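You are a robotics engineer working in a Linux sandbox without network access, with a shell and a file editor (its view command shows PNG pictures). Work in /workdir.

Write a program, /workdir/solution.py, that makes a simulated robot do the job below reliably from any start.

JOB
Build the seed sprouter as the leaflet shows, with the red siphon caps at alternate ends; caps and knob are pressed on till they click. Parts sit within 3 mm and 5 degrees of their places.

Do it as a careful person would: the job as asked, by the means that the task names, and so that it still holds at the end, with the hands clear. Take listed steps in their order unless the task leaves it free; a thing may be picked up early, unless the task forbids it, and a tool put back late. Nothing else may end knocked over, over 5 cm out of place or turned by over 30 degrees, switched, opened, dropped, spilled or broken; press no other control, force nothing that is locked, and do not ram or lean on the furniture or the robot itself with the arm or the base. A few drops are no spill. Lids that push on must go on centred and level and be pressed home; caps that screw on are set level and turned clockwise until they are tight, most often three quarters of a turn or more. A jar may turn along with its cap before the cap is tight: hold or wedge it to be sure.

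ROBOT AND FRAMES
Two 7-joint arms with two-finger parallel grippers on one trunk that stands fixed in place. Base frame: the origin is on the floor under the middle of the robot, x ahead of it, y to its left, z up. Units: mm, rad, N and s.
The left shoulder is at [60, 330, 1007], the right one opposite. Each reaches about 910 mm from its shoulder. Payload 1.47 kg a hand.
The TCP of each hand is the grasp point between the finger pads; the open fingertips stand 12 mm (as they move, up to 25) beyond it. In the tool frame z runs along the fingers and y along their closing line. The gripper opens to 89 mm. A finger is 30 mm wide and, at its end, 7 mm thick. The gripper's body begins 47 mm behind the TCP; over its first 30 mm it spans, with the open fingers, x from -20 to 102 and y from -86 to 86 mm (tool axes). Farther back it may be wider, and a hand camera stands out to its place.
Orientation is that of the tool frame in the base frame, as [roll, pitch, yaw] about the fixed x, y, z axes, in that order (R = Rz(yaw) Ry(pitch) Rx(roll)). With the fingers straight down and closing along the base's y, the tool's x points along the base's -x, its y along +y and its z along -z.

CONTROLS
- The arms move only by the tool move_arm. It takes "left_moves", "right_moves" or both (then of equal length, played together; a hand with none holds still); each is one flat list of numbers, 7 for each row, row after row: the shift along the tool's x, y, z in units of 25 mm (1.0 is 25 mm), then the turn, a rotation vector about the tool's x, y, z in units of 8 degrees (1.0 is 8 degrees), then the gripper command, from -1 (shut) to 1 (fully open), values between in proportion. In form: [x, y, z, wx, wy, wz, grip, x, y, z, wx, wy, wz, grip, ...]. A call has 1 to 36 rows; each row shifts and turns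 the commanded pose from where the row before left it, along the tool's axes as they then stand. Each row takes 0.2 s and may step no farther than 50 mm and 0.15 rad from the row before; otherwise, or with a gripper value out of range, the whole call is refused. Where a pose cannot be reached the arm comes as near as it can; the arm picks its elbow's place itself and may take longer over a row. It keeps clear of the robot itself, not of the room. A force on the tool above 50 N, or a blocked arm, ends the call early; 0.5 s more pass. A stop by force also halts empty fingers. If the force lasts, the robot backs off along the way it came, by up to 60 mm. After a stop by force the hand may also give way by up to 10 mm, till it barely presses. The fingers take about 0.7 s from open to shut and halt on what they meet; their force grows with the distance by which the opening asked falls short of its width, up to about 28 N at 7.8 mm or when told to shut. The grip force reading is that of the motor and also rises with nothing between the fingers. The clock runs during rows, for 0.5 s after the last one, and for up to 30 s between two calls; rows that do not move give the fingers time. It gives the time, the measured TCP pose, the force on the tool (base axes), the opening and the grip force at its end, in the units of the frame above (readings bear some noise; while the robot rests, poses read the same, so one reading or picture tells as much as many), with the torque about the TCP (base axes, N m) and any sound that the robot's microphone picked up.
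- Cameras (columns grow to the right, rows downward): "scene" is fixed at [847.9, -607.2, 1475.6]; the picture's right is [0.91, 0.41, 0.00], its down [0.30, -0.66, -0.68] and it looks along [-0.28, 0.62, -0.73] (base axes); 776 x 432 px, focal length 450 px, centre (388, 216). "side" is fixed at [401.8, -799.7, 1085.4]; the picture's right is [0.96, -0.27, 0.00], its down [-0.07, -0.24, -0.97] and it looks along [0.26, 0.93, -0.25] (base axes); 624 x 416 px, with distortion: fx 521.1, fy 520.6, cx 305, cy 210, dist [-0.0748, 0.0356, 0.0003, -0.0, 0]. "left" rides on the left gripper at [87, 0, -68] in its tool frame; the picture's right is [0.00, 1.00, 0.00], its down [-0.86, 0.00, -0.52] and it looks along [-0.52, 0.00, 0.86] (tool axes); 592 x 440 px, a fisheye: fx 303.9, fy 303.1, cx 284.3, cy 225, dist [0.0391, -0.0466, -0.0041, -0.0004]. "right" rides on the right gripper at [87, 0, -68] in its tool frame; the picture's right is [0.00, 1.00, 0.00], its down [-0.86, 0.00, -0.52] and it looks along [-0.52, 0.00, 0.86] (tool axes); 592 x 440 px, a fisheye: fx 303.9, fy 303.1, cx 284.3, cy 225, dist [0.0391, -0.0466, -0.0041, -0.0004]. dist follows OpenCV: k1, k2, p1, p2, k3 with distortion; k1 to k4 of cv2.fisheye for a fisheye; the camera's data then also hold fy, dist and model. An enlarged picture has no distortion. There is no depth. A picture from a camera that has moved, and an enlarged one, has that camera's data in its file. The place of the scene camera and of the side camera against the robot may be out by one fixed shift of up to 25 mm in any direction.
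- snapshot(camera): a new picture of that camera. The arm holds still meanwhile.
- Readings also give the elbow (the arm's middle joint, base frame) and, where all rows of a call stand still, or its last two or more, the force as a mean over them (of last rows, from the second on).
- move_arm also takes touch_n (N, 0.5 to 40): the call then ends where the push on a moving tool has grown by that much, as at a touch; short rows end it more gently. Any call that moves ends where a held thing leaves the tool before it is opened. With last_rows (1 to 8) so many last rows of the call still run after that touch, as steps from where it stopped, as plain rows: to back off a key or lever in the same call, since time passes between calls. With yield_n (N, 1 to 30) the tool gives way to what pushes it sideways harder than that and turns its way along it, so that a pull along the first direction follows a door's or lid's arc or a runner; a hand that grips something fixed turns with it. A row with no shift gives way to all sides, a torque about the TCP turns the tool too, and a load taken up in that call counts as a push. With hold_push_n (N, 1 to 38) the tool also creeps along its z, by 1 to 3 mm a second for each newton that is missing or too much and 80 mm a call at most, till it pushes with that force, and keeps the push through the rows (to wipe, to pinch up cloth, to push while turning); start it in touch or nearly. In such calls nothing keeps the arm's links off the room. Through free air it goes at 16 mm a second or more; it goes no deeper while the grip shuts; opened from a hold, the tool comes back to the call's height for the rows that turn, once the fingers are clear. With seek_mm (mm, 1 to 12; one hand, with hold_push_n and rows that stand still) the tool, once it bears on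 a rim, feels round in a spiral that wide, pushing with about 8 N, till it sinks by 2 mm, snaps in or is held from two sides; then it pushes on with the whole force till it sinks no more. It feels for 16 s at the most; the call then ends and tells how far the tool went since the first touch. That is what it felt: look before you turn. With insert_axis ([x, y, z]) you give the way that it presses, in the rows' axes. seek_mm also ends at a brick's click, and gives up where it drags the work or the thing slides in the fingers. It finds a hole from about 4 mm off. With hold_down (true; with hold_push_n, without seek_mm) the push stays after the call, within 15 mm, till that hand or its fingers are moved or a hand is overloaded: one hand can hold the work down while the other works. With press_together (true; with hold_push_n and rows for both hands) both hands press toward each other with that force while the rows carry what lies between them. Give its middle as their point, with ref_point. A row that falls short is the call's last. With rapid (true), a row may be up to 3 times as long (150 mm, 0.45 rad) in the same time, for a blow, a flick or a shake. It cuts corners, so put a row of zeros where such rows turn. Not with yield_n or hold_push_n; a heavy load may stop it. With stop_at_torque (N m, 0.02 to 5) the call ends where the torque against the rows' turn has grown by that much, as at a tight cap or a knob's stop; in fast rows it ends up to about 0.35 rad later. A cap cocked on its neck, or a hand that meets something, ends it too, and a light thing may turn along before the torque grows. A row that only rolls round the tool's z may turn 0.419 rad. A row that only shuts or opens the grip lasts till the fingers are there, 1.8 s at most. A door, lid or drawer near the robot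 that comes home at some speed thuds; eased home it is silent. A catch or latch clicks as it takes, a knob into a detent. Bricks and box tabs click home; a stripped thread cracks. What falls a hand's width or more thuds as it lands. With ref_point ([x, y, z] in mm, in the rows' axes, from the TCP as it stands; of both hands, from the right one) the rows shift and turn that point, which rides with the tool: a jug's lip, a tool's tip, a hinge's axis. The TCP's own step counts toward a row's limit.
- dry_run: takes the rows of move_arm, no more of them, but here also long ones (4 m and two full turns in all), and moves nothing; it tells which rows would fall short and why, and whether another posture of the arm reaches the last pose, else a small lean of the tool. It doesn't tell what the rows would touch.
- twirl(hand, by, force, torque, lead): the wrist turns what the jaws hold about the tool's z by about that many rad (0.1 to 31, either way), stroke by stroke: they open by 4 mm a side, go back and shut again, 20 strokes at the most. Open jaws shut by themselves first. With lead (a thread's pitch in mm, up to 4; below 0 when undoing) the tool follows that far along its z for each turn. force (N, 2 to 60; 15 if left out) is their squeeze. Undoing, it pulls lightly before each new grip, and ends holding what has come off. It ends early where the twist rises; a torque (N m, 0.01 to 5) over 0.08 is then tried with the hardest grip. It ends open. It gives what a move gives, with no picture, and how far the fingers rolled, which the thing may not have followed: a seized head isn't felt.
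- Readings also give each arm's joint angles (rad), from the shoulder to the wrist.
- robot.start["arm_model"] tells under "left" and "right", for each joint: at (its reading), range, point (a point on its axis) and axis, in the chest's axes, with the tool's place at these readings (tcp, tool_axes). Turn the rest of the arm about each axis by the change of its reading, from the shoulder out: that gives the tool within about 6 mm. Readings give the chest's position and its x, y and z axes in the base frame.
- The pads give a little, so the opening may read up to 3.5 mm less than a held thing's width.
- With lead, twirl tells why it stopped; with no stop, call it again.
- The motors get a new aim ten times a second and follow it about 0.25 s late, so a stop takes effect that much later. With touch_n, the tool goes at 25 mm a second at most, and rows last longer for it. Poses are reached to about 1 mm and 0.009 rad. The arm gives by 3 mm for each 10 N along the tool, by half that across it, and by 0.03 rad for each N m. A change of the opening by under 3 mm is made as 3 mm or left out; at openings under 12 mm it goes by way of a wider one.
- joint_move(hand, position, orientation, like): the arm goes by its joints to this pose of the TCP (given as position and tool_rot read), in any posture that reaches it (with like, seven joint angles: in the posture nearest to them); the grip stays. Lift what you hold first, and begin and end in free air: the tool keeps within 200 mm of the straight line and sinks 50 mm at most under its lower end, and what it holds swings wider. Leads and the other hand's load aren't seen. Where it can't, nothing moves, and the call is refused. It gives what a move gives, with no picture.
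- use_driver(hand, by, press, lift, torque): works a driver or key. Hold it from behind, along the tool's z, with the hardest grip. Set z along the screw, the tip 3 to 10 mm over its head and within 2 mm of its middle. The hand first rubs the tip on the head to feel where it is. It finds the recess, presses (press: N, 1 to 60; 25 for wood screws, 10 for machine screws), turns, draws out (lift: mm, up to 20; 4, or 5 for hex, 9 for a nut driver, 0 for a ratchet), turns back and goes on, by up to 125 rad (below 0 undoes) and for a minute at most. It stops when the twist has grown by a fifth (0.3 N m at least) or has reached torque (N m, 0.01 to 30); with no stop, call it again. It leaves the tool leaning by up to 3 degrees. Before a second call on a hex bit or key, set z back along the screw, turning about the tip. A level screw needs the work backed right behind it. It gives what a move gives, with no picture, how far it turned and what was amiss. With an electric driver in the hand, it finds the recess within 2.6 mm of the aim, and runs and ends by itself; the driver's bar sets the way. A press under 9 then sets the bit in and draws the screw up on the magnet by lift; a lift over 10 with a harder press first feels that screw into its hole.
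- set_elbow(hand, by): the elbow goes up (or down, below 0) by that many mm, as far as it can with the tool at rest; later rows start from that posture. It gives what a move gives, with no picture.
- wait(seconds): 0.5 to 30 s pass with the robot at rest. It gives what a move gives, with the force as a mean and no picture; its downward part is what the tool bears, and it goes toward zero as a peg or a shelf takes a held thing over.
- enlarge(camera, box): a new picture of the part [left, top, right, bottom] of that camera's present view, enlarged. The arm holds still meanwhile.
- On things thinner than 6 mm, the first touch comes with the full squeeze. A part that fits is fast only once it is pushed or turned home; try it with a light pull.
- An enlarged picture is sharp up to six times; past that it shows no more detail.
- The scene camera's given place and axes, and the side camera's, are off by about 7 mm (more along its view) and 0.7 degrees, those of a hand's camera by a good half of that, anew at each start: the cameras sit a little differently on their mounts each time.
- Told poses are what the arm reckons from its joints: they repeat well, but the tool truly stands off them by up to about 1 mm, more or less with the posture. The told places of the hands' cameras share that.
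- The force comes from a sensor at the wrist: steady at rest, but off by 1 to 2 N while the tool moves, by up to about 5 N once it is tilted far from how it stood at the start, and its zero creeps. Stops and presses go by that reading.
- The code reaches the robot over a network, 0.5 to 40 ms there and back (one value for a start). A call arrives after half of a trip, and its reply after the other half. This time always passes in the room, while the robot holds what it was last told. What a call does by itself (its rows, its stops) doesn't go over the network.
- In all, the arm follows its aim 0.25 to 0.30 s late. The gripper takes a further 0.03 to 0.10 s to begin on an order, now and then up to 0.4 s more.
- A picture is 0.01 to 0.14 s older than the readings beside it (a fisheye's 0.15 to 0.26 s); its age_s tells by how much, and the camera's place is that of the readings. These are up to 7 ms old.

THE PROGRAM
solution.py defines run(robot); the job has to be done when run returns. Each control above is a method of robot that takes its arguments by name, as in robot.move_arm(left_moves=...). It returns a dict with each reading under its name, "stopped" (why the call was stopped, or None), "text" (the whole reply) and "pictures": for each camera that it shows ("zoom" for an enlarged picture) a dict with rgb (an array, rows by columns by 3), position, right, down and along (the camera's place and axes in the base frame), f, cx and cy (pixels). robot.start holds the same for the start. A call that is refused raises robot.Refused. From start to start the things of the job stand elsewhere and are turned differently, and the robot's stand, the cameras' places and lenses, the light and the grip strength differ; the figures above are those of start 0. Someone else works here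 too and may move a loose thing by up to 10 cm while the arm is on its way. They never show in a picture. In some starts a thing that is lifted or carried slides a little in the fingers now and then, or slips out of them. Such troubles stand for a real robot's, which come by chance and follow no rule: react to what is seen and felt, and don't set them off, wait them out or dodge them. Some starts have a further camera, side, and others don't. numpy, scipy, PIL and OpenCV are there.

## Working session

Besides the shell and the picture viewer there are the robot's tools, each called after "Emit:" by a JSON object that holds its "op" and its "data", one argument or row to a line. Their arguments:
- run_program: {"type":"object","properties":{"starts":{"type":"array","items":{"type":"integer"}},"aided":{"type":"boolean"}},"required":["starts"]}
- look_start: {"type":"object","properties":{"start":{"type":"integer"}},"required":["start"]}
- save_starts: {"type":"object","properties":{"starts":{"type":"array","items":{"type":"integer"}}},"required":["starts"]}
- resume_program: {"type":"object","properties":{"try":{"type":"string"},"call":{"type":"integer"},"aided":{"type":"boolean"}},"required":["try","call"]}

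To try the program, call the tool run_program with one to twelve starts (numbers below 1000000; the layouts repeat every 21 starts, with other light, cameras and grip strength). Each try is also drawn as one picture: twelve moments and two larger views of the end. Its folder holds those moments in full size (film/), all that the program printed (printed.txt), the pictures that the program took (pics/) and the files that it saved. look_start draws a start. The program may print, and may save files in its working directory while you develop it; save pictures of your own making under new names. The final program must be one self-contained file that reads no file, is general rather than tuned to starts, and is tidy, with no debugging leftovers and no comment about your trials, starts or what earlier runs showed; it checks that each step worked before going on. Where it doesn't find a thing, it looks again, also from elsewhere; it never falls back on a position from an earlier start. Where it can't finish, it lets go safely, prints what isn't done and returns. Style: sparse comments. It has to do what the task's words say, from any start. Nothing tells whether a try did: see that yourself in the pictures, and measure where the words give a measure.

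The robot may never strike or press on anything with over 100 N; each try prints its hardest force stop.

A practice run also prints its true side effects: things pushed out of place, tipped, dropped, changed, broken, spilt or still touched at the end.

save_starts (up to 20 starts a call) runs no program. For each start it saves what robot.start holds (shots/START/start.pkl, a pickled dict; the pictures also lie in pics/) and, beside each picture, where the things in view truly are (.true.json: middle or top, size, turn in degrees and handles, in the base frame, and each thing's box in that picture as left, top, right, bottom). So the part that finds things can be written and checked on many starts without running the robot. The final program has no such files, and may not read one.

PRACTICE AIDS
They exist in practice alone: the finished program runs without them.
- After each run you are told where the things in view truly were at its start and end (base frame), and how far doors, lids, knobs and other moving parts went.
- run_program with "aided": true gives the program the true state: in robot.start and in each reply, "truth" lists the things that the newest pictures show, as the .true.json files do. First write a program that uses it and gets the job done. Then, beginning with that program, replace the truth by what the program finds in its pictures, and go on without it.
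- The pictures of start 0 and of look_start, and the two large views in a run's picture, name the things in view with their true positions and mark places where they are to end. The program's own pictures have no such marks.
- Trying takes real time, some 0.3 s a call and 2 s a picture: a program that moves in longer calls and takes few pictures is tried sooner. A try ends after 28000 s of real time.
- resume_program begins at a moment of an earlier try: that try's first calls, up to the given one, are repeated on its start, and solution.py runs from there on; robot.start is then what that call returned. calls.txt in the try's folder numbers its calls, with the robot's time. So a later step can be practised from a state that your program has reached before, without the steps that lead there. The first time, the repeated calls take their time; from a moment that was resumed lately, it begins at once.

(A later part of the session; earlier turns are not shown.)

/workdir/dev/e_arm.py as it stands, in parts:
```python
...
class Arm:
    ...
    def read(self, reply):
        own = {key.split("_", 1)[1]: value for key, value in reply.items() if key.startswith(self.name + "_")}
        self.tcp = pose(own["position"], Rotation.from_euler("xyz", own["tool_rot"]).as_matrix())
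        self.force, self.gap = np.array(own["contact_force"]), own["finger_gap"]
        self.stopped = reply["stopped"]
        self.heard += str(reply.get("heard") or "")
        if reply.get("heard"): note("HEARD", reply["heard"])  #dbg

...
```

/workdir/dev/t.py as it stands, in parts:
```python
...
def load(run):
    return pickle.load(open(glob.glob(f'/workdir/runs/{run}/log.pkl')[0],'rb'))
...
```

```bash
cd /workdir/dev; cat g_job.py tracer.py t.py
```

```text
# The job.

OVERLOOKS = ((-110, -340), (-10, -220), (-110, -80), (-110, 80), (0, 200), (-110, 340), (0, 450))
GOOD_FIT = {BASIN: 0.4, TRAY: 0.4, TANK: 0.4, LID: 0.35, DIVIDER: 0.28, CAP: 0.35, KNOB: 0.3}
DITHER = ((0, 0, 0), (0, 0, 0), (1.3, 0, 0), (-1.3, 0, 0), (0, 1.3, 0), (0, -1.3, 0))


class Job:
    def __init__(self, robot):
        self.robot = robot
        self.arms = [Arm(robot, "right"), Arm(robot, "left")]
        self.scene = Scene()
        self.done = []

    # Moving.

    def go(self, arm, T):
        way = self.scene.route(arm, T) if self.scene.board is not None else arm.sweep(arm.aim, T)
        if arm.follow(way):
            raise Trouble(f"the {arm.name} hand was stopped on its way")

    def travel(self, arm, T):
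        for other in self.arms:
            if other is not arm and np.linalg.norm(other.aim[:3, 3] - other.home[:3, 3]) > 20:
                self.go(other, other.home)
        self.go(arm, T)

    def clear_pose(self, arm, T):
        """The pose nearest above T in which the hand is in reach and well clear of things."""
        for rise in range(0, 250, 10):
            P = arm.within_reach(raised(T, rise))
            if arm.strain(P) < 1 and gaps(arm.volume(P), self.scene.obstacles(arm.load)).min() > 10:
                return P
        raise Trouble("there is no place to look from")

    # Looking.

    def overlook(self, x, y):
        arm = self.arms[int(y > 40)]
        R = hand_down(180, 31)
        arm.opening = OPEN
        self.travel(arm, arm.within_reach(pose((x, y, 1130) - R @ arm.mount[:3, 3], R)))
        if not arm.calibrated:
            arm.calibrated = arm.calibrate()
        return arm.look()

    def survey(self):
        """Looks the table over and finds the stack and the parts that are still to be fitted."""
        scene, views = self.scene, []
        if scene.board is None:
            views = [self.overlook(600, 300), self.overlook(600, -200)]
            scene.board = find_board(views)
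        for x, y in OVERLOOKS:
            x, y, _ = apply(scene.board, (x, y, 0))
            if all(np.linalg.norm(view.eye[:2] - (x, y)) > 60 for view in views):
                views.append(self.overlook(x, y))
        if scene.stack:
            scene.top = find_stack(views, scene.stack[-1], scene.top)
        wanted = Counter([BASIN, *ORDER]) - Counter(self.done)
        found = find_parts(views, scene.board, wanted, scene.stack_box() if scene.stack else None)
        scene.loose = [Part(shape, T) for shape, poses in found.items() for T in poses[:wanted[shape]]]
        note("survey", scene.board[:3, 3], {s.name: [T[:3, 3].round() for T in v] for s, v in found.items()})  #dbg
        if not scene.holders:
            scene.holders = [(at_height(T, scene.ground + 4), np.array([6.0, 38, 4])) for T in found[DIVIDER][:3]]

    def ground(self, arm):
        """The board's height as this arm knows it, and how uncertain that is."""
        return (self.scene.ground, 2.5) if arm.ground is None else (arm.ground, 0.4)

    def refit(self, arm, part, view):
        """Measures a loose part in a close picture."""
        shape, (ground, doubt) = part.shape, self.ground(arm)
        boxes = [p.shape.box(p.pose) for p in self.scene.loose if p is not part] + self.scene.stack_boxes()
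        guess = part.pose
        if shape in CONTAINERS and tilt_of(guess) > 5:
            trust = spread(8, 5, 4, 5)
        elif abs(guess[2, 3] - ground) > 8:
            guess, trust = flat(*guess[:3, 3], yaw_of(guess)), spread(8, 3, 0.5, 5)
        else:
            guess, trust = flat(*guess[:2, 3], ground, yaw_of(guess)), spread(8, doubt, 0.5, 0.5 if shape.round else 5)
        fit = Fit([view], shape, guess, trust, (12, 8, 5, 3, 1.5, 1.2), boxes)
        note("refit", shape.name, fit.score, fit.count, fit.pose[:3, 3], offset(part.pose, fit.pose) * DEG, view=view, fit=fit, shape=shape)  #dbg
        if fit.score < GOOD_FIT[shape]:
            raise Trouble(f"the {shape.name} is not where it was seen")
        part.pose = fit.pose
        if not part.turn_known:
            sign = post_end(view, part.pose)
            note("post", sign)  #dbg
            part.turn_known = abs(sign) > 0.12
            if sign < 0:
                part.pose = part.pose @ flat(0, 0, 0, np.pi)

    def inspect(self, arm, part, T):
        """Looks at a loose part from close by, with the hand turned as in T."""
        shape = part.shape
        top = apply(part.pose, UP * shape.height)
        distance = 60 if shape.round else 85 if shape is DIVIDER else 125
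        arm.opening = opening_for(shape) if shape.round else 60 if shape is DIVIDER else OPEN
        self.travel(arm, self.clear_pose(arm, pose(top - T[:3, :3] @ (0 if shape.round else 12, 0, distance), T[:3, :3])))
        self.refit(arm, part, arm.look(shape.corners(part.pose), 14))

    def look_at_stack(self, arm, near):
        """A picture from a place near a pose from which the stack's top shows past the load."""
        scene = self.scene
        rim = apply(scene.top, np.c_[outline(68, 48, 0, 0, 8, 6), np.full(28, scene.stack[-1].height)])
        best = -1, None
        for x, y, z in itertools.product((0, -40, -80, 40), (0, -60, 60, -120, 120), (0, 40)):
            T = raised(shifted(near, unit(near[:3, :2].T * (1, 1, 0)).T @ (x, y)), z)
            if arm.strain(T) < 0.97 and gaps(arm.volume(T), scene.obstacles(arm.load)).min() > 8:
                view = arm.view(arm.lens, T)
                seen = view.shows(view.project(rim), 25) & ~view.hidden(rim, view.hand)
                best = max(best, (seen.mean() - np.linalg.norm((x, y, z)) / 400, T), key=lambda option: option[0])
        self.travel(arm, near if best[1] is None else best[1])
        return arm.look(rim, 10)

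    def fit_top(self, arm, view, height=0.3, tilt=0.3):
        scene, (ground, doubt) = self.scene, self.ground(arm)
        guess = flat(*scene.top[:2, 3], ground + scene.stack_height(), yaw_of(scene.top))
        fit = Fit([view], scene.stack[-1], guess, spread(5, doubt + height, tilt, 3), (8, 5, 3, 1.5, 1.2))
        note("stack", scene.stack[-1].name, fit.score, fit.count, fit.pose[:3, 3], offset(scene.top, fit.pose) * DEG, view=view, fit=fit, shape=scene.stack[-1])  #dbg
        if fit.score < 0.3:
            raise Trouble("the sprouter is not where it was")
        return fit.pose

    def measure_load(self, arm, suspicious=False):
        """Measures how the held part sits between the pads; a small slide needs clear evidence."""
        shape = arm.load.shape
        if not arm.holds(shape):
            raise Trouble(f"the {shape.name} slipped out of the fingers")
        guess = arm.tcp @ arm.held
        view = arm.look() if shape.half[0] > 20 else arm.look(shape.corners(guess), 6)
        view.hand = hand_boxes(arm.tcp, shape.width - 1)
        R, p = arm.held[:3, :3], arm.held[:3, 3] - (0, 0, TIP - 7)
        carry = np.block([[R, np.cross(p, R.T).T], [0 * R, R]])
        fits = [Fit([view], shape, guess, carry.T @ np.diag(np.r_[x, 0.4, z, np.radians([0.7, pitch, 0.7])] ** -2.0) @ carry, reaches)
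                for x, z, pitch, reaches in ((0.7, 0.3, 0.8, (2, 1.5, 1)), (4, 4, 9, (10, 7, 5, 3, 1.5, 1)))]
        for fit in fits: note("load", shape.name, fit.score, fit.merit, fit.count, arm.gap, offset(np.eye(4), pose((0, 0, 7 - TIP)) @ inv(arm.tcp) @ fit.pose @ inv(arm.held) @ pose((0, 0, TIP - 7))) * DEG, view=view, fit=fit, shape=shape)  #dbg
        slid = fits[1].merit > fits[0].merit * (1 if suspicious else 1.2) + 2
        if slid: note("SLID")  #dbg
        arm.held = inv(arm.tcp) @ fits[int(slid)].pose

    # Handling.

    def take(self, part, targets):
        """Picks a part up in a grasp that can also set it on one of the targets; gives the arm."""
        scene, shape = self.scene, part.shape
        looked = None
        for attempt in range(4):
            plan = scene.plan(part, targets, self.arms)[1]
            if not plan:
                raise Trouble(f"no grasp serves for the {shape.name}")
            arm, G, P, _ = plan
            turn = np.linalg.norm(offset(arm.tcp, P @ G)[3:])
            if looked is arm and part.turn_known and (shape in CONTAINERS or turn < 0.6):
                break
            self.inspect(arm, part, P @ G)
            looked = arm
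        G = inv(part.pose) @ P @ G
        note("take", shape.name, arm.name, 180 - tilt_of(G), (part.pose @ G)[:3, 3])  #dbg
        arm.opening = opening_for(shape)
        rise = 30
        self.travel(arm, raised(part.pose @ G, rise))
        view = arm.look() if shape.half[0] > 20 else arm.look(shape.corners(part.pose), 6)
        self.refit(arm, part, view)
        T = part.pose @ G
        arm.align(raised(T, rise), 0.8)
        if shape.round or shape is LID:
            depth = shape.grips[0][2] - (LID.height if shape is LID else 0)
            if arm.lower(rise - 5, 6, 5) or not arm.lower(depth + 11, 3, 1.5):
                raise Trouble(f"the fingers did not come down beside the {shape.name}")
            felt = arm.tcp[2, 3] + depth - T[2, 3]
            note("felt", felt, part.pose[2, 3] + felt, arm.force)  #dbg
            if shape is CAP and abs(part.pose[2, 3] - scene.ground) < 6:
                arm.ground = part.pose[2, 3] + felt
                self.refit(arm, part, view)
            T = at_height(part.pose @ G, T[2, 3] + felt)
            arm.align(T, 0.8)
        elif arm.lower(rise, 6, 5):
            raise Trouble(f"the fingers did not come down beside the {shape.name}")
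        arm.grip(0)
        note("gripped", arm.gap, arm.force, offset(T, arm.tcp) * DEG)  #dbg
        if not arm.holds(shape):
            raise Trouble(f"the fingers missed the {shape.name}")
        miss = offset(arm.tcp, part.pose @ G)
        arm.load, arm.held = part, nudge(miss * (1, 0, 1, 0, 1, 0)) @ inv(G)
        arm.shift(UP * (30 if shape.round else 40), step=10)
        self.measure_load(arm)  #dbg
        return arm

    def placing(self, arm, targets):
        """The handiest of the poses that the held part may take."""
        shape = arm.load.shape
        obstacles = self.scene.obstacles(arm.load)
        poses = [T @ S for T in targets for S in shape.turns]
        costs = [self.scene.effort(arm, T @ inv(arm.held), shape, 45, obstacles) for T in poses]
        if min(costs) == np.inf:
            raise Trouble(f"the {shape.name} can't be set down as it is held")
        return poses[np.argmin(costs)]

    def let_go(self, arm, rise):
        shape = arm.load.shape
        arm.load = None
        arm.grip(opening_for(shape))
        arm.shift(UP * rise, step=10)

    def put_down(self, arm, targets):
        """Sets the held part on the board."""
        part = arm.load
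        Q = self.placing(arm, targets)
        self.travel(arm, raised(Q @ inv(arm.held), 25))
        self.measure_load(arm)
        arm.align(raised(Q @ inv(arm.held), 12), 1.0)
        arm.lower(24)
        part.pose = arm.tcp @ arm.held
        note("put", part.pose[:3, 3], arm.force)  #dbg
        self.let_go(arm, 35)

    def insert(self, arm, T, hover):
        """Lowers the held part onto its seat, the tool ending in T; tells whether it went home."""
        shape = arm.load.shape
        entry = {CAP: 15, DIVIDER: 34, KNOB: 15}.get(shape, 10)
        self.travel(arm, raised(T, hover))
        arm.align(raised(T, hover), 1.0)
        if arm.lower(hover - entry, 5, 5):
            return False
        arm.align(raised(T, entry))
        arm.heard = ""

        def seated():
            return arm.tcp[2, 3] - T[2, 3] < (3.5 if shape.round else 2)

        def clicked():
            return "snap" in arm.heard or "click" in arm.heard

        touched = arm.lower(entry + 7, 4, 1.5)
        note("touch", shape.name, arm.tcp[:3, 3] - T[:3, 3], arm.force)  #dbg
        if not (touched and (seated() or arm.press(12 if shape.round else 5, seated))):
            return False
        home = not shape.round or arm.press(34, clicked)
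        note("pressed", shape.name, home, arm.tcp[:3, 3] - T[:3, 3], arm.force)  #dbg
        return home

    def fit_on(self, arm):
        """Sets the held part in its place on the stack."""
        scene, part = self.scene, arm.load
        shape = part.shape
        hover = {CAP: 45, DIVIDER: 48, KNOB: 28}.get(shape, 30)
        for attempt, dither in enumerate(DITHER):
            Q = self.placing(arm, scene.seats(shape))
            seat = inv(scene.top) @ Q
            top = self.fit_top(arm, self.look_at_stack(arm, raised(Q @ inv(arm.held), hover)))
            scene.top = flat(*top[:3, 3], yaw_of(top))
            self.measure_load(arm, attempt > 0)
            T = scene.top @ seat @ inv(arm.held) @ pose(dither)
            if self.insert(arm, T, hover):
                break
            note("RETRY")  #dbg
            arm.follow([at_height(arm.aim, T[2, 3] + hover)], step=10)
        else:
            raise Trouble(f"the {shape.name} does not go home")
        if not arm.holds(shape):
            raise Trouble(f"the {shape.name} slipped out of the fingers")
        self.let_go(arm, hover)
        scene.loose.remove(part)
        self.done.append(shape)
        if shape in (TRAY, TANK, LID):
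            scene.top = scene.top @ seat
            scene.stack.append(shape)
        view = self.look_at_stack(arm, raised(arm.aim, 20))
        if shape in (TRAY, TANK, LID):
            self.fit_top(arm, view, 3, 3)
        else:
            top = self.fit_top(arm, view)
            fit = Fit([view], shape, top @ seat, spread(1.5, 1.5, 1, 1), (4, 2, 1.2), scene.stack_boxes()[1:])
            note("check", shape.name, fit.score, fit.count, offset(top @ seat, fit.pose) * DEG, view=view, fit=fit, shape=shape)  #dbg

    # The steps.

    def set_up_basin(self):
        scene = self.scene
        basin = next((part for part in scene.loose if part.shape is BASIN), None)
        if not basin:
            raise Trouble("the drip basin is not in sight")
        site, in_way = scene.building_site(basin, self.arms)
        for part in in_way:
            places = scene.resting_places(part, self.arms, [BASIN.box(site)])
            self.put_down(self.take(part, places), places)
        self.put_down(self.take(basin, [site]), [site])
        scene.loose.remove(basin)
        scene.stack, scene.top = [BASIN], flat(*basin.pose[:3, 3], yaw_of(basin.pose))
        self.done.append(BASIN)

    def add(self, shape):
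        scene = self.scene
        parts = scene.nearest(shape)
        if not parts:
            raise Trouble(f"no {shape.name} is in sight")
        self.fit_on(self.take(parts[0], scene.seats(shape)))

    def free_hands(self):
        for arm in self.arms:
            if arm.load and arm.holds(arm.load.shape):
                self.put_down(arm, [arm.load.pose])
            arm.load = None
            if arm.aim[2, 3] < 1000:
                arm.grip(max(arm.gap, arm.opening) + 8 if arm.opening < 80 else OPEN)
                arm.follow([arm.within_reach(raised(arm.aim, 40))], step=10)

    def build(self):
        steps = [BASIN, *ORDER]
        failures, known = 0, False
        while len(self.done) < len(steps):
            shape, before = steps[len(self.done)], len(self.done)
            try:
                if not known:
                    self.free_hands()
                    self.survey()
                known = False
                self.set_up_basin() if shape is BASIN else self.add(shape)
                failures, known = 0, True
            except Trouble as trouble:
                note("TROUBLE", trouble)  #dbg
                print("trouble:", trouble)  #dbg
                failures += 1
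                if failures > 3:
                    raise


def run(robot):
    job = Job(robot)
    try:
        job.build()
    except Trouble as trouble:
        print("Not done:", trouble)
    job.free_hands()
    for arm in job.arms:
        job.go(arm, arm.home)


# ---- development tracer ----
import pickle as _pickle, time as _time, traceback as _tb
DEG = np.array([1, 1, 1, 57.3, 57.3, 57.3])
_LOG = {"calls": [], "notes": [], "fits": []}


def _fmt(a):
    if isinstance(a, np.ndarray):
        return "[" + " ".join("%.1f" % x for x in a.ravel()) + "]"
    if isinstance(a, (float, np.floating)):
        return "%.2f" % a
    if isinstance(a, dict):
        return "{" + ", ".join("%s: %s" % (k, _fmt(v)) for k, v in a.items()) + "}"
    if isinstance(a, (list, tuple)):
        return "(" + " ".join(map(_fmt, a)) + ")"
    return str(a)


def note(*a, view=None, fit=None, shape=None):
    line = "%d " % len(_LOG["calls"]) + " ".join(map(_fmt, a))
    if view is not None:
        line += " <%d>" % len(_LOG["fits"])
        _LOG["fits"].append(dict(call=view.picture.get("_call"), camera=view.camera, hand=view.hand, pose=fit.pose, balance=view.balance,
                                 shape=shape.name, line=line, edges=fit.edges, support=fit.support))
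    _LOG["notes"].append(line)


class _Spy:
    def __init__(self, robot):
        self._robot, self.start, self.Refused = robot, robot.start, robot.Refused
        _LOG["start"] = robot.start

    def __getattr__(self, name):
        def call(**kw):
            try:
                reply = getattr(self._robot, name)(**kw)
            except self.Refused as e:
                _LOG["calls"].append((name, kw, {"refused": str(e)}))
                note("REFUSED", str(e))
                raise
            kept = dict(reply)
            kept["pictures"] = {k: {**p, "rgb": cv2.imencode(".png", p["rgb"])[1]} for k, p in (reply.get("pictures") or {}).items()}
            for p in (reply.get("pictures") or {}).values():
                p["_call"] = len(_LOG["calls"])
            _LOG["calls"].append((name, kw, kept))
            return reply
        return call


_run = run


def run(robot):
    t0 = _time.process_time()
    try:
        _run(_Spy(robot))
    except Exception:
        note("CRASH", _tb.format_exc())
        print(_tb.format_exc()[-600:])
    print("calls", len(_LOG["calls"]), "pictures", sum(c[0] in ("snapshot", "enlarge") for c in _LOG["calls"]),
          "cpu %.0f" % (_time.process_time() - t0))
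    open("notes.txt", "w").write("\n".join(_LOG["notes"]) + "\n")
    _pickle.dump(_LOG, open("log.pkl", "wb"))
import pickle,glob,sys,os
for f in sorted(glob.glob('/workdir/dev/[a-h]_*.py')): exec(compile(open(f).read(),f,'exec'))
np.set_printoptions(precision=2,suppress=True,linewidth=170)
def draw(view,shape,T,fit=None,scale=1,img=None,gamma=0.7):
    im=(255*(view.rgb/255).clip(0,1)**gamma).astype('uint8') if img is None else img
    if scale!=1 and img is None: im=cv2.resize(im,None,fx=scale,fy=scale,interpolation=cv2.INTER_CUBIC)
    idx=edge_clues(view,shape,T,2,())[4]
    for i in idx:
        a,b=[(view.project(apply(T,p))+.5)*scale-.5 for p in (shape.start[i]*.75+shape.end[i]*.25,shape.start[i]*.25+shape.end[i]*.75)]
        cv2.line(im,tuple(np.int32(a*16)),tuple(np.int32(b*16)),(255,0,255),1,cv2.LINE_AA,4)
    return im
def show(ims,cols,size=None,out='/tmp/m.png'):
    if size: ims=[cv2.resize(i,(size,int(size*i.shape[0]/i.shape[1])),interpolation=cv2.INTER_AREA) for i in ims]
    h=max(i.shape[0] for i in ims); w=max(i.shape[1] for i in ims)
    W=np.zeros((h*((len(ims)+cols-1)//cols),w*cols,3),'uint8')
    for k,i in enumerate(ims): W[k//cols*h:k//cols*h+i.shape[0],k%cols*w:k%cols*w+i.shape[1]]=i
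    cv2.imwrite(out,W[...,::-1])
def things(L):
    T={(t['name'],tuple(t['centre'])):t for l in L for t in l[4]}
    return [t for k,t in sorted(T.items())]
def tpose(t): return flat(*t['centre'][:2],t['centre'][2]-t['size'][2]/2,np.radians(t['yaw']))
D=[1,1,1,57.3,57.3,57.3]
def rect(v,T,x0,x1,y0,y1,z,k=14,g=5):
    xs,ys=np.meshgrid(np.arange(x0,x1,1/k),np.arange(y1,y0,-1/k))
    im=v.sample(v.project(apply(T,np.dstack([xs,ys,xs*0+z]))))
    im=(255*(im/np.percentile(im,99.9)).clip(0,1)**.8).astype('uint8')
    for x in range(int(x0),int(x1)):
        if x%g==0: im[::4,int((x-x0)*k)]=(255,0,255)
    for y in range(int(y0)+1,int(y1)):
        if y%g==0: im[int((y1-y)*k),::4]=(255,0,255)
    return im
def fcal(L,h):
    l=[l for l in L if l[0]=='fingers' and l[1]==h][0]
    C=inv(l[2])@camera_pose(l[3]); v=View(l[3],C)
    f=Fit([v],FINGERS,np.eye(4),spread(8,8,.4,.4),(12,8,5,3,1.5,1))
    return inv(C)@inv(f.pose)@C
DEG=np.array(D)
def note(*a,**k): pass
SH={s.name:s for s in (BASIN,TRAY,TANK,LID,DIVIDER,CAP,KNOB)}
def load(run):
    return pickle.load(open(glob.glob(f'/workdir/runs/{run}/log.pkl')[0],'rb'))
def pic(L,call):
    p=dict(list(L['calls'][call][2]['pictures'].values())[0]); p['rgb']=cv2.imdecode(p['rgb'],1); return p
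def fitview(L,i):
    f=L['fits'][i]; return View(pic(L,f['call']),f['camera'],f['hand'],f.get('balance',bal(L,f['call']))),SH[f['shape']],f['pose']
def drawfit(L,i,size=500,crop=None):
    v,sh,T=fitview(L,i); im=draw(v,sh,T,scale=2)
    if crop:
        c=(v.project(apply(T,sh.middle))*2).astype(int); x,y=np.clip(c-crop,0,np.array(im.shape[1::-1])-2*crop); im=im[y:y+2*crop,x:x+2*crop]
    im=cv2.resize(im,(size,int(size*im.shape[0]/im.shape[1])),interpolation=cv2.INTER_AREA)
    cv2.putText(im,'%d %s'%(i,L['fits'][i]['line'][:34]),(4,14),0,.45,(255,255,0),1); return im

def bal(L,call):
    h=L['calls'][call][1]['camera']
    if ('bal',h) not in L:
        k=[i for i,c in enumerate(L['calls']) if c[0]=='snapshot' and c[1]['camera']==h][0]
        rgb=pic(L,k)['rgb'].reshape(-1,3)+1.
        grey = rgb[(rgb.max(1) < 1.35 * rgb.min(1)) & (rgb[:, 1] > np.median(rgb[:, 1])) & (rgb.max(1) < 250)]
        L['bal',h]=np.median(grey.mean(1, keepdims=True) / grey, 0)
    return L['bal',h]
NM={'drip basin':BASIN,'seed tray':TRAY,'water tank':TANK,'sprouter lid':LID,'divider':DIVIDER,'siphon cap':CAP,'lid knob':KNOB}
class Fake:
    def __init__(s,L): s.L,s.start,s.k=L,L['start'],0
    def _p(s,key):
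        s.k+=1; return {'pictures':{key:pic(s.L,s.k-1)}}
    def snapshot(s,camera): return s._p(camera)
    def enlarge(s,camera,box): return s._p('zoom')
def surveys(L):
    "arms, [(call, views, truth)]"
    r=Fake(L); arms={h:Arm(r,h) for h in('left','right')}; C=L['calls']
    def at(k,h):
        j=max(i for i in range(k) if C[i][0] in('move_arm','joint_move') and 'stopped' in C[i][2]); arms[h].read(C[j][2]); r.k=k
    for n in L['notes']:
        w=n.split()
        if len(w)>2 and w[1]=='fingers': at(int(w[0])-1,w[2]); arms[w[2]].calibrated=arms[w[2]].calibrate()
    out=[]; prev=0
    for n in L['notes']:
        w=n.split()
        if len(w)>2 and w[1]=='survey':
            V=[]; truth={}; eyes=[]
            for k in range(int(w[0])-1,prev-1,-1):
                if C[k][0]=='snapshot':
                    h=C[k][1]['camera']; at(k,h)
                    if arms[h].tcp[2,3]<985 or arms[h].gap<80: break
                    if any(np.linalg.norm(arms[h].tcp[:3,3]-e)<5 for e in eyes): continue
                    eyes.append(arms[h].tcp[:3,3]); V.append(arms[h].look())
                    for t in C[k][2].get('truth',[]): truth[t['name'],tuple(t['centre'])]=t
            out.append((int(w[0]),V[::-1],list(truth.values()))); prev=int(w[0])
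    return arms,out
```

```bash
cd /workdir/runs; ls; grep -n -A22 "take lid" 008_start1/notes.txt | cut -c1-220 | head -40; echo; grep -n -A22 "take lid" 009_start16/notes.txt | cut -c1-220 | head -40; cd ../dev; cat slides.py; python3 slides.py '009_*'
```

```text
002_start1
003_start1
004_start1
005_start1
006_start0
006_start14
006_start4
007_start1
007_start2
008_start1
008_start3
008_start4
008_start5
008_start6
008_start7
009_start10
009_start11
009_start12
009_start13
009_start15
009_start16
009_start17
009_start18
009_start19
009_start6
009_start8
009_start9
362:285 take lid right 8.00 [718.0 -83.7 793.7]
363-286 move right [718.0 -83.7 823.7] [-0.6 0.4 0.6 0.1 0.1 -0.4] [-0.5 0.1 0.5] 22.80  {}
364-287 refit lid 0.82 69 [717.4 -83.5 756.6] [-0.1 0.2 -0.6 0.5 0.0 -0.0] <96>
365-288 move right [718.0 -83.7 798.7] [-0.9 0.4 0.5 0.1 0.1 -0.4] [-0.4 0.2 0.7] 22.80  {touch_n: 6}
366-289 move right [718.0 -83.7 786.2] [-0.5 -0.3 -0.1 0.1 0.1 -0.4] [-0.5 -0.2 1.8] 22.80 stopped in row 8 (right hand): the force on the tool changed by as muc {touch_n: 3}
367-289 felt 0.27 756.86 [-0.5 -0.2 1.8]
368-290 move right [718.4 -84.2 793.4] [-0.5 -0.3 0.2 -0.2 -0.0 -0.4] [-0.6 0.3 0.6] 22.80  {}
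369-291 move right [718.4 -84.2 793.4] [-0.6 -0.2 0.2 0.3 0.1 -0.3] [-0.5 0.5 1.0] 8.00  {}
370-291 gripped 8.00 [-0.5 0.5 1.0] [-0.1 0.1 0.3 0.2 -0.0 0.1]
371-292 move right [718.4 -84.2 833.4] [-1.0 0.4 -0.2 0.3 0.1 -0.3] [-0.2 0.0 0.0] 8.00  {}
372-293 load lid 0.83 112.77 62 8.00 [0.2 0.0 -0.1 -0.5 0.4 -0.3] <97>
373-293 load lid 0.84 113.21 61 8.00 [0.2 -0.0 -0.3 -0.6 0.5 -0.4] <98>
374-294 HEARD thud
375-294 move right [488.0 109.0 1029.8] [-2.2 -0.2 -0.9 0.2 -0.1 -0.8] [-0.7 0.5 1.2] 0.00 stopped in row 10 (right hand): the held thing left the tool; the comm {}
376-294 TROUBLE the right hand was stopped on its way
377-295 move right [526.5 -266.1 1022.5] [1.4 1.6 -0.2 0.5 -0.4 -0.7] [-0.6 -0.1 0.8] 88.80  {}
378-297 move right [626.3 -145.9 1022.5] [-0.1 0.2 -0.9 0.5 -0.4 -0.7] [-0.3 0.0 0.8] 88.80  {}
379-299 move right [526.1 -6.1 1022.5] [-1.1 2.0 -2.0 0.5 -0.4 -0.7] [-0.5 -0.1 1.0] 88.80  {}
380-301 move right [379.9 -330.0 1056.9] [2.5 4.5 -0.4 0.3 -0.1 -0.7] [-0.5 -0.3 0.8] 88.80  {}
381-301 STRAYED
382-302 move left [525.9 149.7 1025.7] [-2.8 2.0 -0.7 -0.8 -0.0 0.0] [0.4 -0.2 0.3] 88.80  {}
383-304 move left [635.7 269.9 1025.7] [-2.2 3.1 0.3 -0.8 0.1 0.2] [0.3 -0.4 0.3] 88.80  {}
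384-306 move left [525.4 409.7 1025.7] [-2.0 2.6 2.2 -0.8 0.1 0.2] [0.3 -0.3 0.3] 88.80  {}

412:321 take lid left 16.00 [736.1 45.6 795.1]
413-322 move left [736.1 45.6 825.1] [0.5 -0.9 0.9 0.1 0.2 -0.2] [0.1 0.8 0.5] 23.20  {}
414-323 refit lid 0.68 97 [735.5 46.1 756.8] [0.4 -0.1 -0.5 0.1 0.1 0.1] <110>
415-324 move left [736.1 45.6 800.1] [1.5 -0.9 0.7 0.1 0.2 -0.2] [0.3 1.1 0.5] 23.20  {touch_n: 6}
416-325 move left [736.1 45.6 787.6] [1.5 -0.6 0.4 -0.1 0.2 -0.2] [0.0 0.9 1.8] 23.20 stopped in row 8 (left hand): the force on the tool changed by as much {touch_n: 3}
417-325 felt 0.38 757.14 [0.0 0.9 1.8]
418-326 move left [734.7 45.4 795.0] [1.3 -0.7 0.9 -0.2 -0.1 -0.3] [0.3 1.1 0.7] 23.20  {}
419-327 move left [734.7 45.4 795.0] [1.3 -0.8 1.0 -0.2 -0.1 -0.3] [0.5 0.9 0.3] 8.00  {}
420-327 gripped 8.00 [0.5 0.9 0.3] [-0.2 -0.2 0.6 -0.1 -0.2 -0.1]
421-328 move left [734.7 45.4 835.0] [1.0 -1.0 -0.0 -0.2 -0.1 -0.3] [0.1 0.8 0.0] 8.00  {}
422-329 load lid 0.72 135.43 90 8.00 [0.4 -0.1 -0.2 -0.1 -0.3 0.2] <111>
423-329 load lid 0.71 136.63 90 8.00 [0.5 -0.1 -0.3 -0.1 -0.8 0.2] <112>
424-330 HEARD thud
425-330 move left [501.8 93.2 990.4] [-0.5 -0.7 0.6 0.1 0.1 -0.1] [0.4 0.9 0.5] 0.00 stopped in row 10 (left hand): the held thing left the tool; the comma {}
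426-330 TROUBLE the left hand was stopped on its way
427-331 move left [605.3 72.0 1000.0] [-0.6 -0.8 0.1 0.1 0.1 -0.2] [0.5 1.0 0.1] 8.00  {}
428-332 move left [605.3 72.0 1040.0] [-0.8 -0.9 0.6 0.1 0.1 -0.2] [0.4 0.9 0.4] 8.00  {}
429-333 move left [380.1 329.9 1057.2] [-1.8 0.4 1.1 0.1 0.4 -0.1] [0.6 0.5 0.5] 8.00  {}
430-334 move right [525.5 -126.4 1021.6] [0.9 -1.6 -1.2 0.1 -0.5 -0.2] [0.4 0.5 -0.7] 88.90  {}
431-336 move right [625.5 -6.4 1021.6] [-0.9 -1.6 -0.1 -0.1 -0.3 -0.0] [0.6 0.2 -0.6] 88.90  {}
432-338 move right [379.9 -330.1 1057.2] [0.3 -1.0 -1.8 -0.0 -0.3 -0.3] [0.6 0.3 -0.8] 88.90  {}
433-339 move left [525.5 138.2 1025.7] [-1.2 0.5 0.2 0.1 0.1 -0.3] [0.0 1.1 0.4] 88.50  {}
434-341 move left [525.5 298.2 1025.7] [-1.3 0.4 -0.2 0.1 0.1 -0.1] [0.0 1.3 0.7] 88.50  {}
exec(open('/workdir/dev/t.py').read())
NM={'drip basin':BASIN,'seed tray':TRAY,'water tank':TANK,'sprouter lid':LID,'divider':DIVIDER,'siphon cap':CAP,'lid knob':KNOB}
for run in sorted(sum([glob.glob('/workdir/runs/'+a) for a in sys.argv[1:]],[])):
    L=pickle.load(open(run+'/log.pkl','rb'))
    out=[]
    for n in L['notes']:
        w=n.split()
        if len(w)>2 and w[1]=='take': name=' '.join(w[2:-5]); h=w[-5]
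        if len(w)>2 and w[1]=='gripped':
            k=int(w[0])-1; ref=None; last=None
            while k<len(L['calls']):
                r=L['calls'][k][2]
                if h+'_position' in r:
                    T=pose(r[h+'_position'],Rotation.from_euler('xyz',r[h+'_tool_rot']).as_matrix())
                    gap=r[h+'_finger_gap']
                    if ref is not None and gap>ref[2]+4: break
                    c=[t for t in r.get('truth',[]) if NM.get(t['name']) is SH[name]]
                    if c:
                        t=min(c,key=lambda t:np.linalg.norm(np.array(t['centre'])-T[:3,3]) if ref is None else np.linalg.norm(apply(inv(T),t['centre'])-ref[0]))
                        p=apply(inv(T),t['centre'])
                        if ref is None: 
                            if np.linalg.norm(p)<90: ref=(p,t['tilt'],gap); last=p
                        elif np.linalg.norm(p-last)>2.6 and np.linalg.norm(p-last)<35:
                            out.append('%d %s d=%s tilt %d F%.0f'%(k+1,name,(p-last).round(),t['tilt'],np.linalg.norm(r[h+'_contact_force']))); last=p
                    if ref is not None and gap<ref[2]-1.5: out.append('%d %s LOST z=%.0f %s'%(k+1,name,T[2,3],r.get('heard'))); break
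                k+=1
    print(run[-11:],'; '.join(out)[:600])
009_start10 
009_start11 216 seed tray d=[-3. -0.  0.] tilt 1 F1
009_start12 
009_start13 
009_start15 162 seed tray d=[-2.  1. -0.] tilt 1 F1; 343 siphon cap d=[-2.  0. -3.] tilt 0 F1; 479 siphon cap d=[-1.  1. -3.] tilt 0 F18
009_start16 129 siphon cap d=[-1. -0. -3.] tilt 0 F1; 330 lid LOST z=999 thud
009_start17 154 seed tray d=[ 1. -0.  3.] tilt 3 F1; 157 seed tray d=[0. 0. 3.] tilt 4 F1; 171 seed tray d=[-1.  0. -3.] tilt 1 F5; 242 seed tray d=[-0.  0.  4.] tilt 4 F1; 694 divider LOST z=955 thud
009_start18 
009_start19 69 seed tray d=[-1. -0.  8.] tilt 1 F1; 288 water tank d=[-1. -0.  5.] tilt 1 F1
/009_start6 247 seed tray d=[-0.  1.  4.] tilt 1 F0
/009_start8 
/009_start9 70 divider d=[-0. -0.  3.] tilt 0 F0
```

```bash
cd /workdir/dev; cat plan_test.py survey_test.py; cat /tmp/stackhist.py; ls /workdir /workdir/runs/009_start16 | head -60
```

```text
exec(open('/workdir/dev/t.py').read())
import json,time
DEG=np.array(D)
def note(*a): pass
NM={'drip basin':BASIN,'seed tray':TRAY,'water tank':TANK,'sprouter lid':LID,'divider':DIVIDER,'siphon cap':CAP,'lid knob':KNOB}
class R: pass
for n in range(20):
    T={}
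    for f in glob.glob(f'/workdir/shots/{n}/pics/*.true.json'):
        d=json.load(open(f)); d=d if isinstance(d,list) else d.get('things',d)
        for t in d: T[(t['name'],tuple(t['centre']))]=t
    r=R(); r.start=pickle.load(open(f'/workdir/shots/{n}/start.pkl','rb'))
    arms=[Arm(r,'right'),Arm(r,'left')]
    S=Scene()
    for k,t in T.items():
        if k[0] in NM:
            sh=NM[k[0]]; h=19 if sh is LID else sh.height
            S.loose.append(Part(sh,flat(*t['centre'][:2],t['centre'][2]-h/2,np.radians(t['yaw']))))
    dv=sorted([p.pose[:3,3] for p in S.loose if p.shape is DIVIDER],key=lambda p:p[1])
    S.board=flat(dv[0][0]-60,dv[0][1]+360,740)
    S.holders=[(p.pose@pose((0,0,4)),np.array([8,35,4.])) for p in S.loose if p.shape is DIVIDER]
    basin=[p for p in S.loose if p.shape is BASIN][0]
    t0=time.time()
    site,near=S.building_site(basin,arms)
    out='%2d site %s y%.0f R%.0f L%.0f'%(n,site[:2,3].round(),np.degrees(yaw_of(site)),*[np.linalg.norm(site[:2,3]-a.shoulder[:2]) for a in arms])
    def do(p,targets):
        global out
        c,pl=S.plan(p,targets,arms)
        if not pl: out+=' NOPLAN(%s)'%p.shape.name; return None
        arm,G,P,Q=pl
        out+=' %s%s%.0f'%(p.shape.name.split()[-1][0].upper(),arm.name[0],180-tilt_of(G))
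        arm.opening=arm.gap=opening_for(p.shape)
        try:
            arm.aim=arm.home; S.route(arm,raised(P@G,40))
            arm.aim=raised(P@G,40); arm.load,arm.held=p,inv(G); S.route(arm,raised(Q@G,50))
        except Trouble: out+='!route%d'%(arm.load is not None)
        arm.load=None
        return Q
    for p in near:
        q=do(p,S.resting_places(p,arms,[BASIN.box(site)])); p.pose=p.pose if q is None else q
    out+=' |'
    S.top=do(basin,[site]); S.loose.remove(basin); S.stack=[BASIN]
    for sh in ORDER:
        p=min([p for p in S.loose if p.shape is sh],key=lambda p:np.linalg.norm(p.pose[:2,3]-S.top[:2,3]))
        seat={CAP:flat(44,0,7.4),DIVIDER:flat(0,0,7.4),KNOB:flat(0,0,8)}.get(sh,flat(0,0,S.stack[-1].height-5,np.pi))
        Q=do(p,[S.top@seat]); S.loose.remove(p)
        if sh in (TRAY,TANK,LID): S.stack.append(sh); S.top=S.top@seat
    print(out,'%.1fs'%(time.time()-t0))
exec(open('/workdir/dev/t.py').read())
import time
def tp(t):
    return np.array(t['centre'])
runs=sorted(sum([glob.glob('/workdir/runs/'+a) for a in sys.argv[2:]],[]))
for run in runs[int(sys.argv[1])::2]:
    L=pickle.load(open(run+'/log.pkl','rb'))
    arms,S=surveys(L)
    done=set()
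    for j,(k,V,truth) in enumerate(S):
        if j==0:
            first=[v for v in V]; B=find_board(V[:2])
        else:
            if len(V)<5: continue
        b=[t for t in truth if t['name']=='drip basin']
        st=[t for t in truth if t['name'] in NM and j and b and np.linalg.norm(tp(t)[:2]-tp(b[0])[:2])<60 and abs(b[0]['centre'][0]-580)<25]
        key=len(st),tuple(sorted(tuple(t['centre']) for t in truth if t['name'] in NM and t not in st))
        if key in done: continue
        done.add(key)
        box=None
        if st:
            top=max(t['foot_top_z'][1] for t in st); box=(flat(*b[0]['centre'][:2],(756+top)/2,np.radians(b[0]['yaw'])),np.array([68,48,(top-756)/2]))
        loose=[t for t in truth if t['name'] in NM and t not in st]
        wanted=Counter(NM[t['name']] for t in loose)
        t0=time.time(); F=find_parts(V,B,wanted,box); bad=[]; worst=0
        for t in loose:
            sh=NM[t['name']]
            Ts=[getattr(T,'pose',T) for T in F[sh]]
            e=[np.linalg.norm((apply(T,sh.middle)-t['centre'])[:2]) for T in Ts]
            if not e or min(e)>6 or np.argmin(e)>=wanted[sh]: bad.append('%s %s tilt %d: %s'%(sh.name,t['centre'],t['tilt'],np.round(e)))
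            else: worst=max(worst,min(e))
        print(run[-11:],k,[a.calibrated for a in arms.values()],'board z %.1f'%B[2,3],'worst %.1f'%worst,'%.0fs'%(time.time()-t0),bad,flush=True)
exec(open('/workdir/dev/t.py').read())
for run in sys.argv[1:]:
    L=load(run); last=None
    notes={}
    for n in L['notes']:
        w=n.split()
        if len(w)>1 and w[1] in('touch','pressed','put'): notes[int(w[0])]=n
    print('==',run)
    for k,(name,kw,r) in enumerate(L['calls']):
        T=r.get('truth') or []
        b=[t for t in T if t['name']=='drip basin']
        if b:
            c=np.array(b[0]['centre'][:2])
            st=sorted([t for t in T if t['name'] in('drip basin','seed tray','water tank','sprouter lid') and np.linalg.norm(np.array(t['centre'][:2])-c)<8 and t.get('tilt',0)<2 and round((t['foot_top_z'][0]-758))%33 in (31,32,0,1)],key=lambda t:t['centre'][2])
            s=' '.join('(%d,%d,%d)'%(*t['centre'][:2],t['yaw']%180) for t in st)
            if s!=last and k>30: print(k+1,s); last=s
        if k+1 in notes: print('      ',notes[k+1][:110])
/workdir:
__pycache__
dev
pics
runs
shots
solution.py
start0

/workdir/runs/009_start16:
calls.txt
film
film.png
log.pkl
notes.txt
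pics
printed.txt
solution.py
```

```bash
cd /workdir/dev; cat > /tmp/jh.py <<'E'
exec(open('/workdir/dev/t.py').read())
for run in sys.argv[1:]:
    L=load(run)
    if run==sys.argv[1]: print(L['start']['arm_model']['right']['range'])
    print('==',run)
    for n in L['notes']:
        w=n.split()
        if len(w)>2 and w[1]=='take':
            h=[x for x in w if x in('left','right')][0]
            k=max(i for i in range(int(w[0])) if h+'_joint angles' in L['calls'][i][2])
            q=np.array(L['calls'][k][2][h+'_joint angles'])
            print('%s%s(%.1f %.1f %.1f)'%(w[2][:3],h[0],q[0],q[1],q[2]),end=' ')
    print()
E
python3 /tmp/jh.py 009_start15 009_start17 009_start8 009_start12; grep -h "survey" ../runs/009_start9/notes.txt | head -1 | cut -c1-600; grep -h "TROUBLE" ../runs/00[89]*/notes.txt | cut -d' ' -f2- | sort | uniq -c
```

```text
[[-3.05433, 3.05433], [-2.02458, 2.05949], [-3.05433, 3.05433], [-0.05236, 3.15905], [-3.05433, 3.05433], [-1.65806, 3.10669], [-3.05433, 3.05433]]
== 009_start15
sipl(0.6 0.6 -0.1) sipl(0.6 0.6 0.0) dril(0.1 0.8 0.1) seel(0.4 0.2 -0.2) divr(0.2 0.8 0.3) sipr(0.4 0.9 0.5) seel(-0.0 0.9 -0.1) divr(0.0 0.8 0.5) sipl(0.5 0.6 -0.2) seel(-0.2 0.9 -0.1) divr(0.1 0.7 0.3) sipl(2.4 -0.5 -2.2) sipl(2.1 -1.3 -1.6) 
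== 009_start17
sipl(0.8 0.5 -0.3) dril(0.6 0.6 -0.4) seel(0.5 0.3 -0.4) divr(0.6 0.8 -0.4) sipl(0.9 0.6 -0.3) seel(0.2 0.8 -0.3) divr(0.6 0.8 -0.6) sipl(0.8 0.7 -0.2) seel(-0.1 1.0 -0.6) divr(2.6 -0.8 -2.2) divr(2.5 -1.4 -1.5) divr(2.4 -1.4 -1.5) divr(2.5 -1.4 -1.5) 
== 009_start8
dril(0.3 0.9 0.0) seel(0.4 0.3 -0.2) divr(0.3 0.7 -0.1) sipl(0.7 0.6 -0.1) seel(0.1 0.9 -0.1) divr(0.3 0.8 -0.3) sipr(0.5 0.6 -0.2) seel(-0.0 0.9 -0.3) divr(0.1 0.8 -0.2) sipr(0.3 0.5 -0.1) watl(-0.2 0.2 -0.0) lidr(0.2 0.7 0.1) knor(-0.1 0.3 0.2) 
== 009_start12
sipr(0.8 0.6 -0.4) dril(0.3 0.9 0.3) seel(-0.1 0.4 0.4) divr(0.3 0.8 -0.3) sipr(0.8 0.4 -0.4) seel(0.1 0.9 0.1) divr(0.2 0.8 -0.2) sipr(0.4 0.6 -0.1) seel(-0.2 0.9 -0.1) divr(0.0 0.8 -0.0) sipr(0.2 0.3 0.1) watl(-0.2 0.3 0.0) lidr(0.1 0.7 0.2) knor(-0.0 0.5 0.0) 
23 survey [670.2 119.7 736.9] {drip basin: ([725.0 120.0 755.0]), seed tray: ([737.0 288.0 754.0] [582.0 274.0 757.0] [827.0 479.0 750.0]), water tank: ([663.0 515.0 754.0]), lid: ([730.0 -48.0 757.0]), divider: ([734.0 -195.0 757.0] [731.0 -153.0 753.0] [734.0 -242.0 757.0]), siphon cap: ([584.0 -14.0 756.0] [558.0 -78.0 757.0] [629.0 -110.0 756.0] [652.0 -333.0 757.0]), knob: ([639.0 -162.0 754.0])}
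      8 TROUBLE no grasp serves for the seed tray
      3 TROUBLE no lid is in sight
      3 TROUBLE the divider does not go home
      1 TROUBLE the divider is not where it was seen
      2 TROUBLE the drip basin is not in sight
      2 TROUBLE the drip basin is not where it was seen
      1 TROUBLE the hand met something
      1 TROUBLE the left hand was stopped on its way
      3 TROUBLE the lid is not where it was seen
      2 TROUBLE the right hand was stopped on its way
      1 TROUBLE the seed tray is not where it was seen
      2 TROUBLE the siphon cap does not go home
      3 TROUBLE the siphon cap is not where it was seen
```

```bash
cd /workdir/dev; python3 /tmp/stackhist.py 009_start8 009_start12 009_start13 2>&1 | grep -v "touch" | cut -c1-120; python3 - <<'E'
exec(open('/workdir/dev/t.py').read())
L=load('009_start8')
T=[c[2]['truth'] for c in L['calls'] if c[2].get('truth')][-1]
print(T[:3])
E
```

```text
== 009_start8
32 
37 (578,72,91)
       37 put [578.5 73.1 756.6] [-0.3 0.2 0.5]
38 (578,72,90)
54 (578,72,90) (578,72,91)
       54 pressed seed tray True [0.5 -0.7 0.1] [0.1 -0.1 0.3]
55 (578,72,90) (578,72,90)
78 (578,72,91) (579,72,91)
       78 pressed divider True [-0.3 0.4 -1.3] [0.3 0.0 0.8]
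       109 pressed siphon cap True [-0.0 0.2 -0.1] [0.5 0.1 0.4]
130 (578,72,91) (579,72,91) (580,71,91)
       130 pressed seed tray True [0.9 -0.7 -0.3] [0.3 0.3 0.3]
       152 pressed divider True [0.6 -0.2 -1.3] [0.2 -0.3 0.7]
180 (579,72,91) (579,72,91) (580,71,91)
       181 pressed siphon cap True [-0.4 0.5 -0.3] [-0.3 1.2 1.5]
203 (579,72,90) (579,72,90) (580,71,90) (581,70,90)
       203 pressed seed tray True [0.8 -0.4 -0.3] [0.1 0.3 0.7]
       223 pressed divider True [0.4 0.1 -1.2] [-0.5 -0.6 0.5]
250 (579,72,90) (579,72,90) (580,71,90) (581,70,91)
251 (579,72,91) (579,72,91) (580,71,91) (581,70,91)
252 (579,72,91) (580,72,91) (580,71,91) (581,70,91)
253 (579,73,91) (580,72,91) (580,71,91) (581,70,91)
254 (579,72,91) (580,72,91) (580,71,91) (580,70,91)
       254 pressed siphon cap True [-0.5 0.0 -0.6] [0.4 1.5 0.2]
275 (579,72,91) (580,72,91) (580,71,91) (581,70,91) (581,71,91)
       275 pressed water tank True [0.5 0.6 -0.0] [0.7 0.2 0.4]
300 (579,72,91) (580,72,91) (580,71,91) (581,70,91) (581,71,91) (581,70,91)
       300 pressed lid True [-0.2 0.1 0.7] [0.0 -0.3 0.1]
323 (579,72,91) (580,72,91) (580,71,91) (580,70,91) (581,71,91) (581,70,91)
324 (579,72,91) (580,72,91) (580,71,91) (581,70,91) (581,71,91) (581,70,91)
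326 (579,72,91) (580,72,91) (580,71,91) (581,71,91) (581,71,91) (581,70,91)
328 (579,72,91) (580,72,91) (580,71,91) (581,71,91) (581,71,91) (581,71,91)
329 (579,72,91) (580,72,91) (580,71,91) (581,71,91) (581,71,90) (580,70,90)
       329 pressed knob True [-0.3 -0.0 0.2] [-0.1 -0.6 2.4]
== 009_start12
32 (727,24,89)
       39 put [547.6 -133.6 756.3] [0.5 0.3 0.5]
49 (727,23,90)
50 
55 (578,6,89)
       55 put [578.4 5.4 756.5] [0.1 -0.3 -0.1]
73 (578,6,89) (578,5,89)
       73 pressed seed tray True [0.6 -0.4 -0.0] [0.2 0.3 0.4]
       94 pressed divider True [0.5 0.6 -1.3] [0.5 0.1 0.9]
116 (578,6,89) (579,6,89)
122 (578,6,89) (578,6,89)
       122 pressed siphon cap True [0.2 0.0 -0.6] [0.3 0.1 0.4]
146 (578,6,89) (578,6,89) (578,6,89)
       146 pressed seed tray True [0.3 0.2 0.2] [-0.4 -0.1 0.4]
165 (578,6,89) (579,6,89) (579,6,89)
       165 pressed divider True [0.6 0.5 -1.8] [0.4 0.4 0.6]
191 (578,6,89) (579,6,89) (580,6,89)
193 (578,6,89) (579,6,89) (580,7,89)
197 (578,6,89) (579,6,89) (579,7,89)
       197 pressed siphon cap True [-0.2 0.0 -0.8] [0.8 0.1 0.2]
218 (578,6,89) (579,6,89) (580,7,89) (580,7,89)
       218 pressed seed tray True [0.4 0.1 0.5] [-0.6 0.3 0.5]
239 (578,6,89) (579,6,89) (580,7,89) (581,7,89)
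       239 pressed divider True [0.0 0.6 -1.5] [1.2 0.3 0.7]
261 (578,6,89) (579,6,89) (580,7,89) (580,7,89)
263 (579,6,89) (579,6,89) (580,7,89) (581,7,89)
267 (579,6,89) (579,6,89) (580,7,89) (580,7,89)
       267 pressed siphon cap True [0.1 0.4 -0.5] [1.0 0.2 0.1]
290 (579,6,89) (579,6,89) (580,7,89) (580,7,89) (580,7,89)
       290 pressed water tank True [0.3 0.0 -0.5] [-0.5 0.3 0.0]
313 (579,6,89) (579,6,89) (580,7,89) (580,7,89) (581,7,89) (581,7,89)
       313 pressed lid True [0.4 0.4 -0.4] [1.0 0.0 0.3]
335 (579,6,89) (579,6,89) (580,7,89) (581,7,89) (581,7,89) (582,7,89)
336 (579,6,89) (579,6,89) (580,7,89) (581,7,89) (581,7,89) (582,8,89)
338 (579,6,89) (579,6,89) (580,7,89) (581,8,89) (581,7,89) (582,8,89)
339 (579,7,89) (580,6,89) (580,7,89) (581,8,89) (581,7,89) (582,8,89)
340 (579,7,89) (580,6,89) (580,7,89) (581,8,89) (581,8,89) (582,8,89)
341 (579,7,89) (580,6,89) (580,7,89) (581,8,89) (581,7,89) (582,8,89)
       341 pressed knob True [0.7 0.5 0.1] [1.1 -0.4 2.2]
== 009_start13
32 (699,180,84)
       38 put [549.1 -50.2 757.3] [0.0 0.3 0.5]
47 (700,180,84)
48 
53 (578,89,90)
       53 put [578.6 89.8 757.3] [0.1 0.3 -1.2]
54 (578,88,90)
71 (578,88,90) (578,88,90)
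       71 pressed seed tray True [0.7 -0.5 0.7] [-0.1 0.6 0.9]
93 (578,88,90) (579,88,90)
       93 pressed divider True [0.8 0.9 -1.4] [0.3 -0.1 0.5]
116 (578,88,90) (579,87,90)
125 (578,88,90) (579,88,90)
       127 pressed siphon cap True [0.4 0.3 -0.3] [-0.3 -0.1 0.2]
147 (578,88,90) (579,88,90) (579,88,91)
       147 pressed seed tray True [0.6 -0.2 -0.3] [0.2 0.2 1.0]
171 (579,88,90) (579,88,90) (580,88,90)
       171 pressed divider True [0.3 0.5 -1.7] [-0.1 -0.1 0.9]
197 (579,88,90) (579,88,90) (580,87,90)
       208 pressed siphon cap True [0.3 -0.9 -1.2] [0.0 0.6 0.6]
228 (579,88,90) (579,88,90) (580,87,90) (580,87,91)
       228 pressed seed tray True [0.3 -0.3 0.2] [-0.5 0.3 0.8]
250 (579,88,90) (579,88,90) (580,87,90) (581,87,91)
       250 pressed divider True [0.6 0.5 -1.4] [0.3 0.4 1.1]
273 (579,88,90) (580,88,90) (580,87,90) (581,87,91)
279 (579,88,90) (580,88,90) (580,87,90) (580,87,91)
       279 pressed siphon cap True [-0.0 -0.7 0.4] [0.8 1.1 0.2]
298 (579,88,90) (580,88,90) (580,87,90) (580,87,91) (580,87,90)
299 (579,88,90) (580,88,90) (580,87,90) (580,87,91)
300 (579,88,90) (580,88,90) (580,87,90) (580,87,90) (580,87,90)
       300 pressed water tank True [0.1 -0.3 0.2] [0.1 0.0 0.9]
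325 (579,88,90) (580,88,90) (580,87,90) (580,87,90) (580,87,90) (580,87,90)
       325 pressed lid True [0.6 0.1 0.0] [-0.1 0.9 1.0]
351 (579,88,90) (580,88,90) (580,87,90) (580,87,90) (580,87,90) (581,87,90)
354 (579,88,90) (580,88,90) (581,87,90) (580,87,90) (581,87,90) (581,87,90)
355 (579,88,90) (580,88,90) (580,87,90) (580,87,90) (580,87,90) (580,87,90)
       355 pressed knob True [-0.5 -0.1 0.6] [0.5 0.4 3.1]
[{'name': 'drip basin', 'centre': [579.0, 72.0, 776.0], 'size': [136.0, 96.0, 40.0], 'yaw': -89.0, 'tilt': 0, 'foot_top_z': [756.0, 796.0]}, {'name': 'seed tray', 'centre': [580.0, 71.0, 843.0], 'size': [136.0, 96.0, 38.0], 'yaw': 91.0, 'tilt': 0, 'foot_top_z': [824.0, 862.0]}, {'name': 'divider', 'centre': [580.0, 72.0, 809.0], 'size': [3.0, 89.0, 24.0], 'yaw': -89.0, 'tilt': 0, 'foot_top_z': [797.0, 821.0]}]
```

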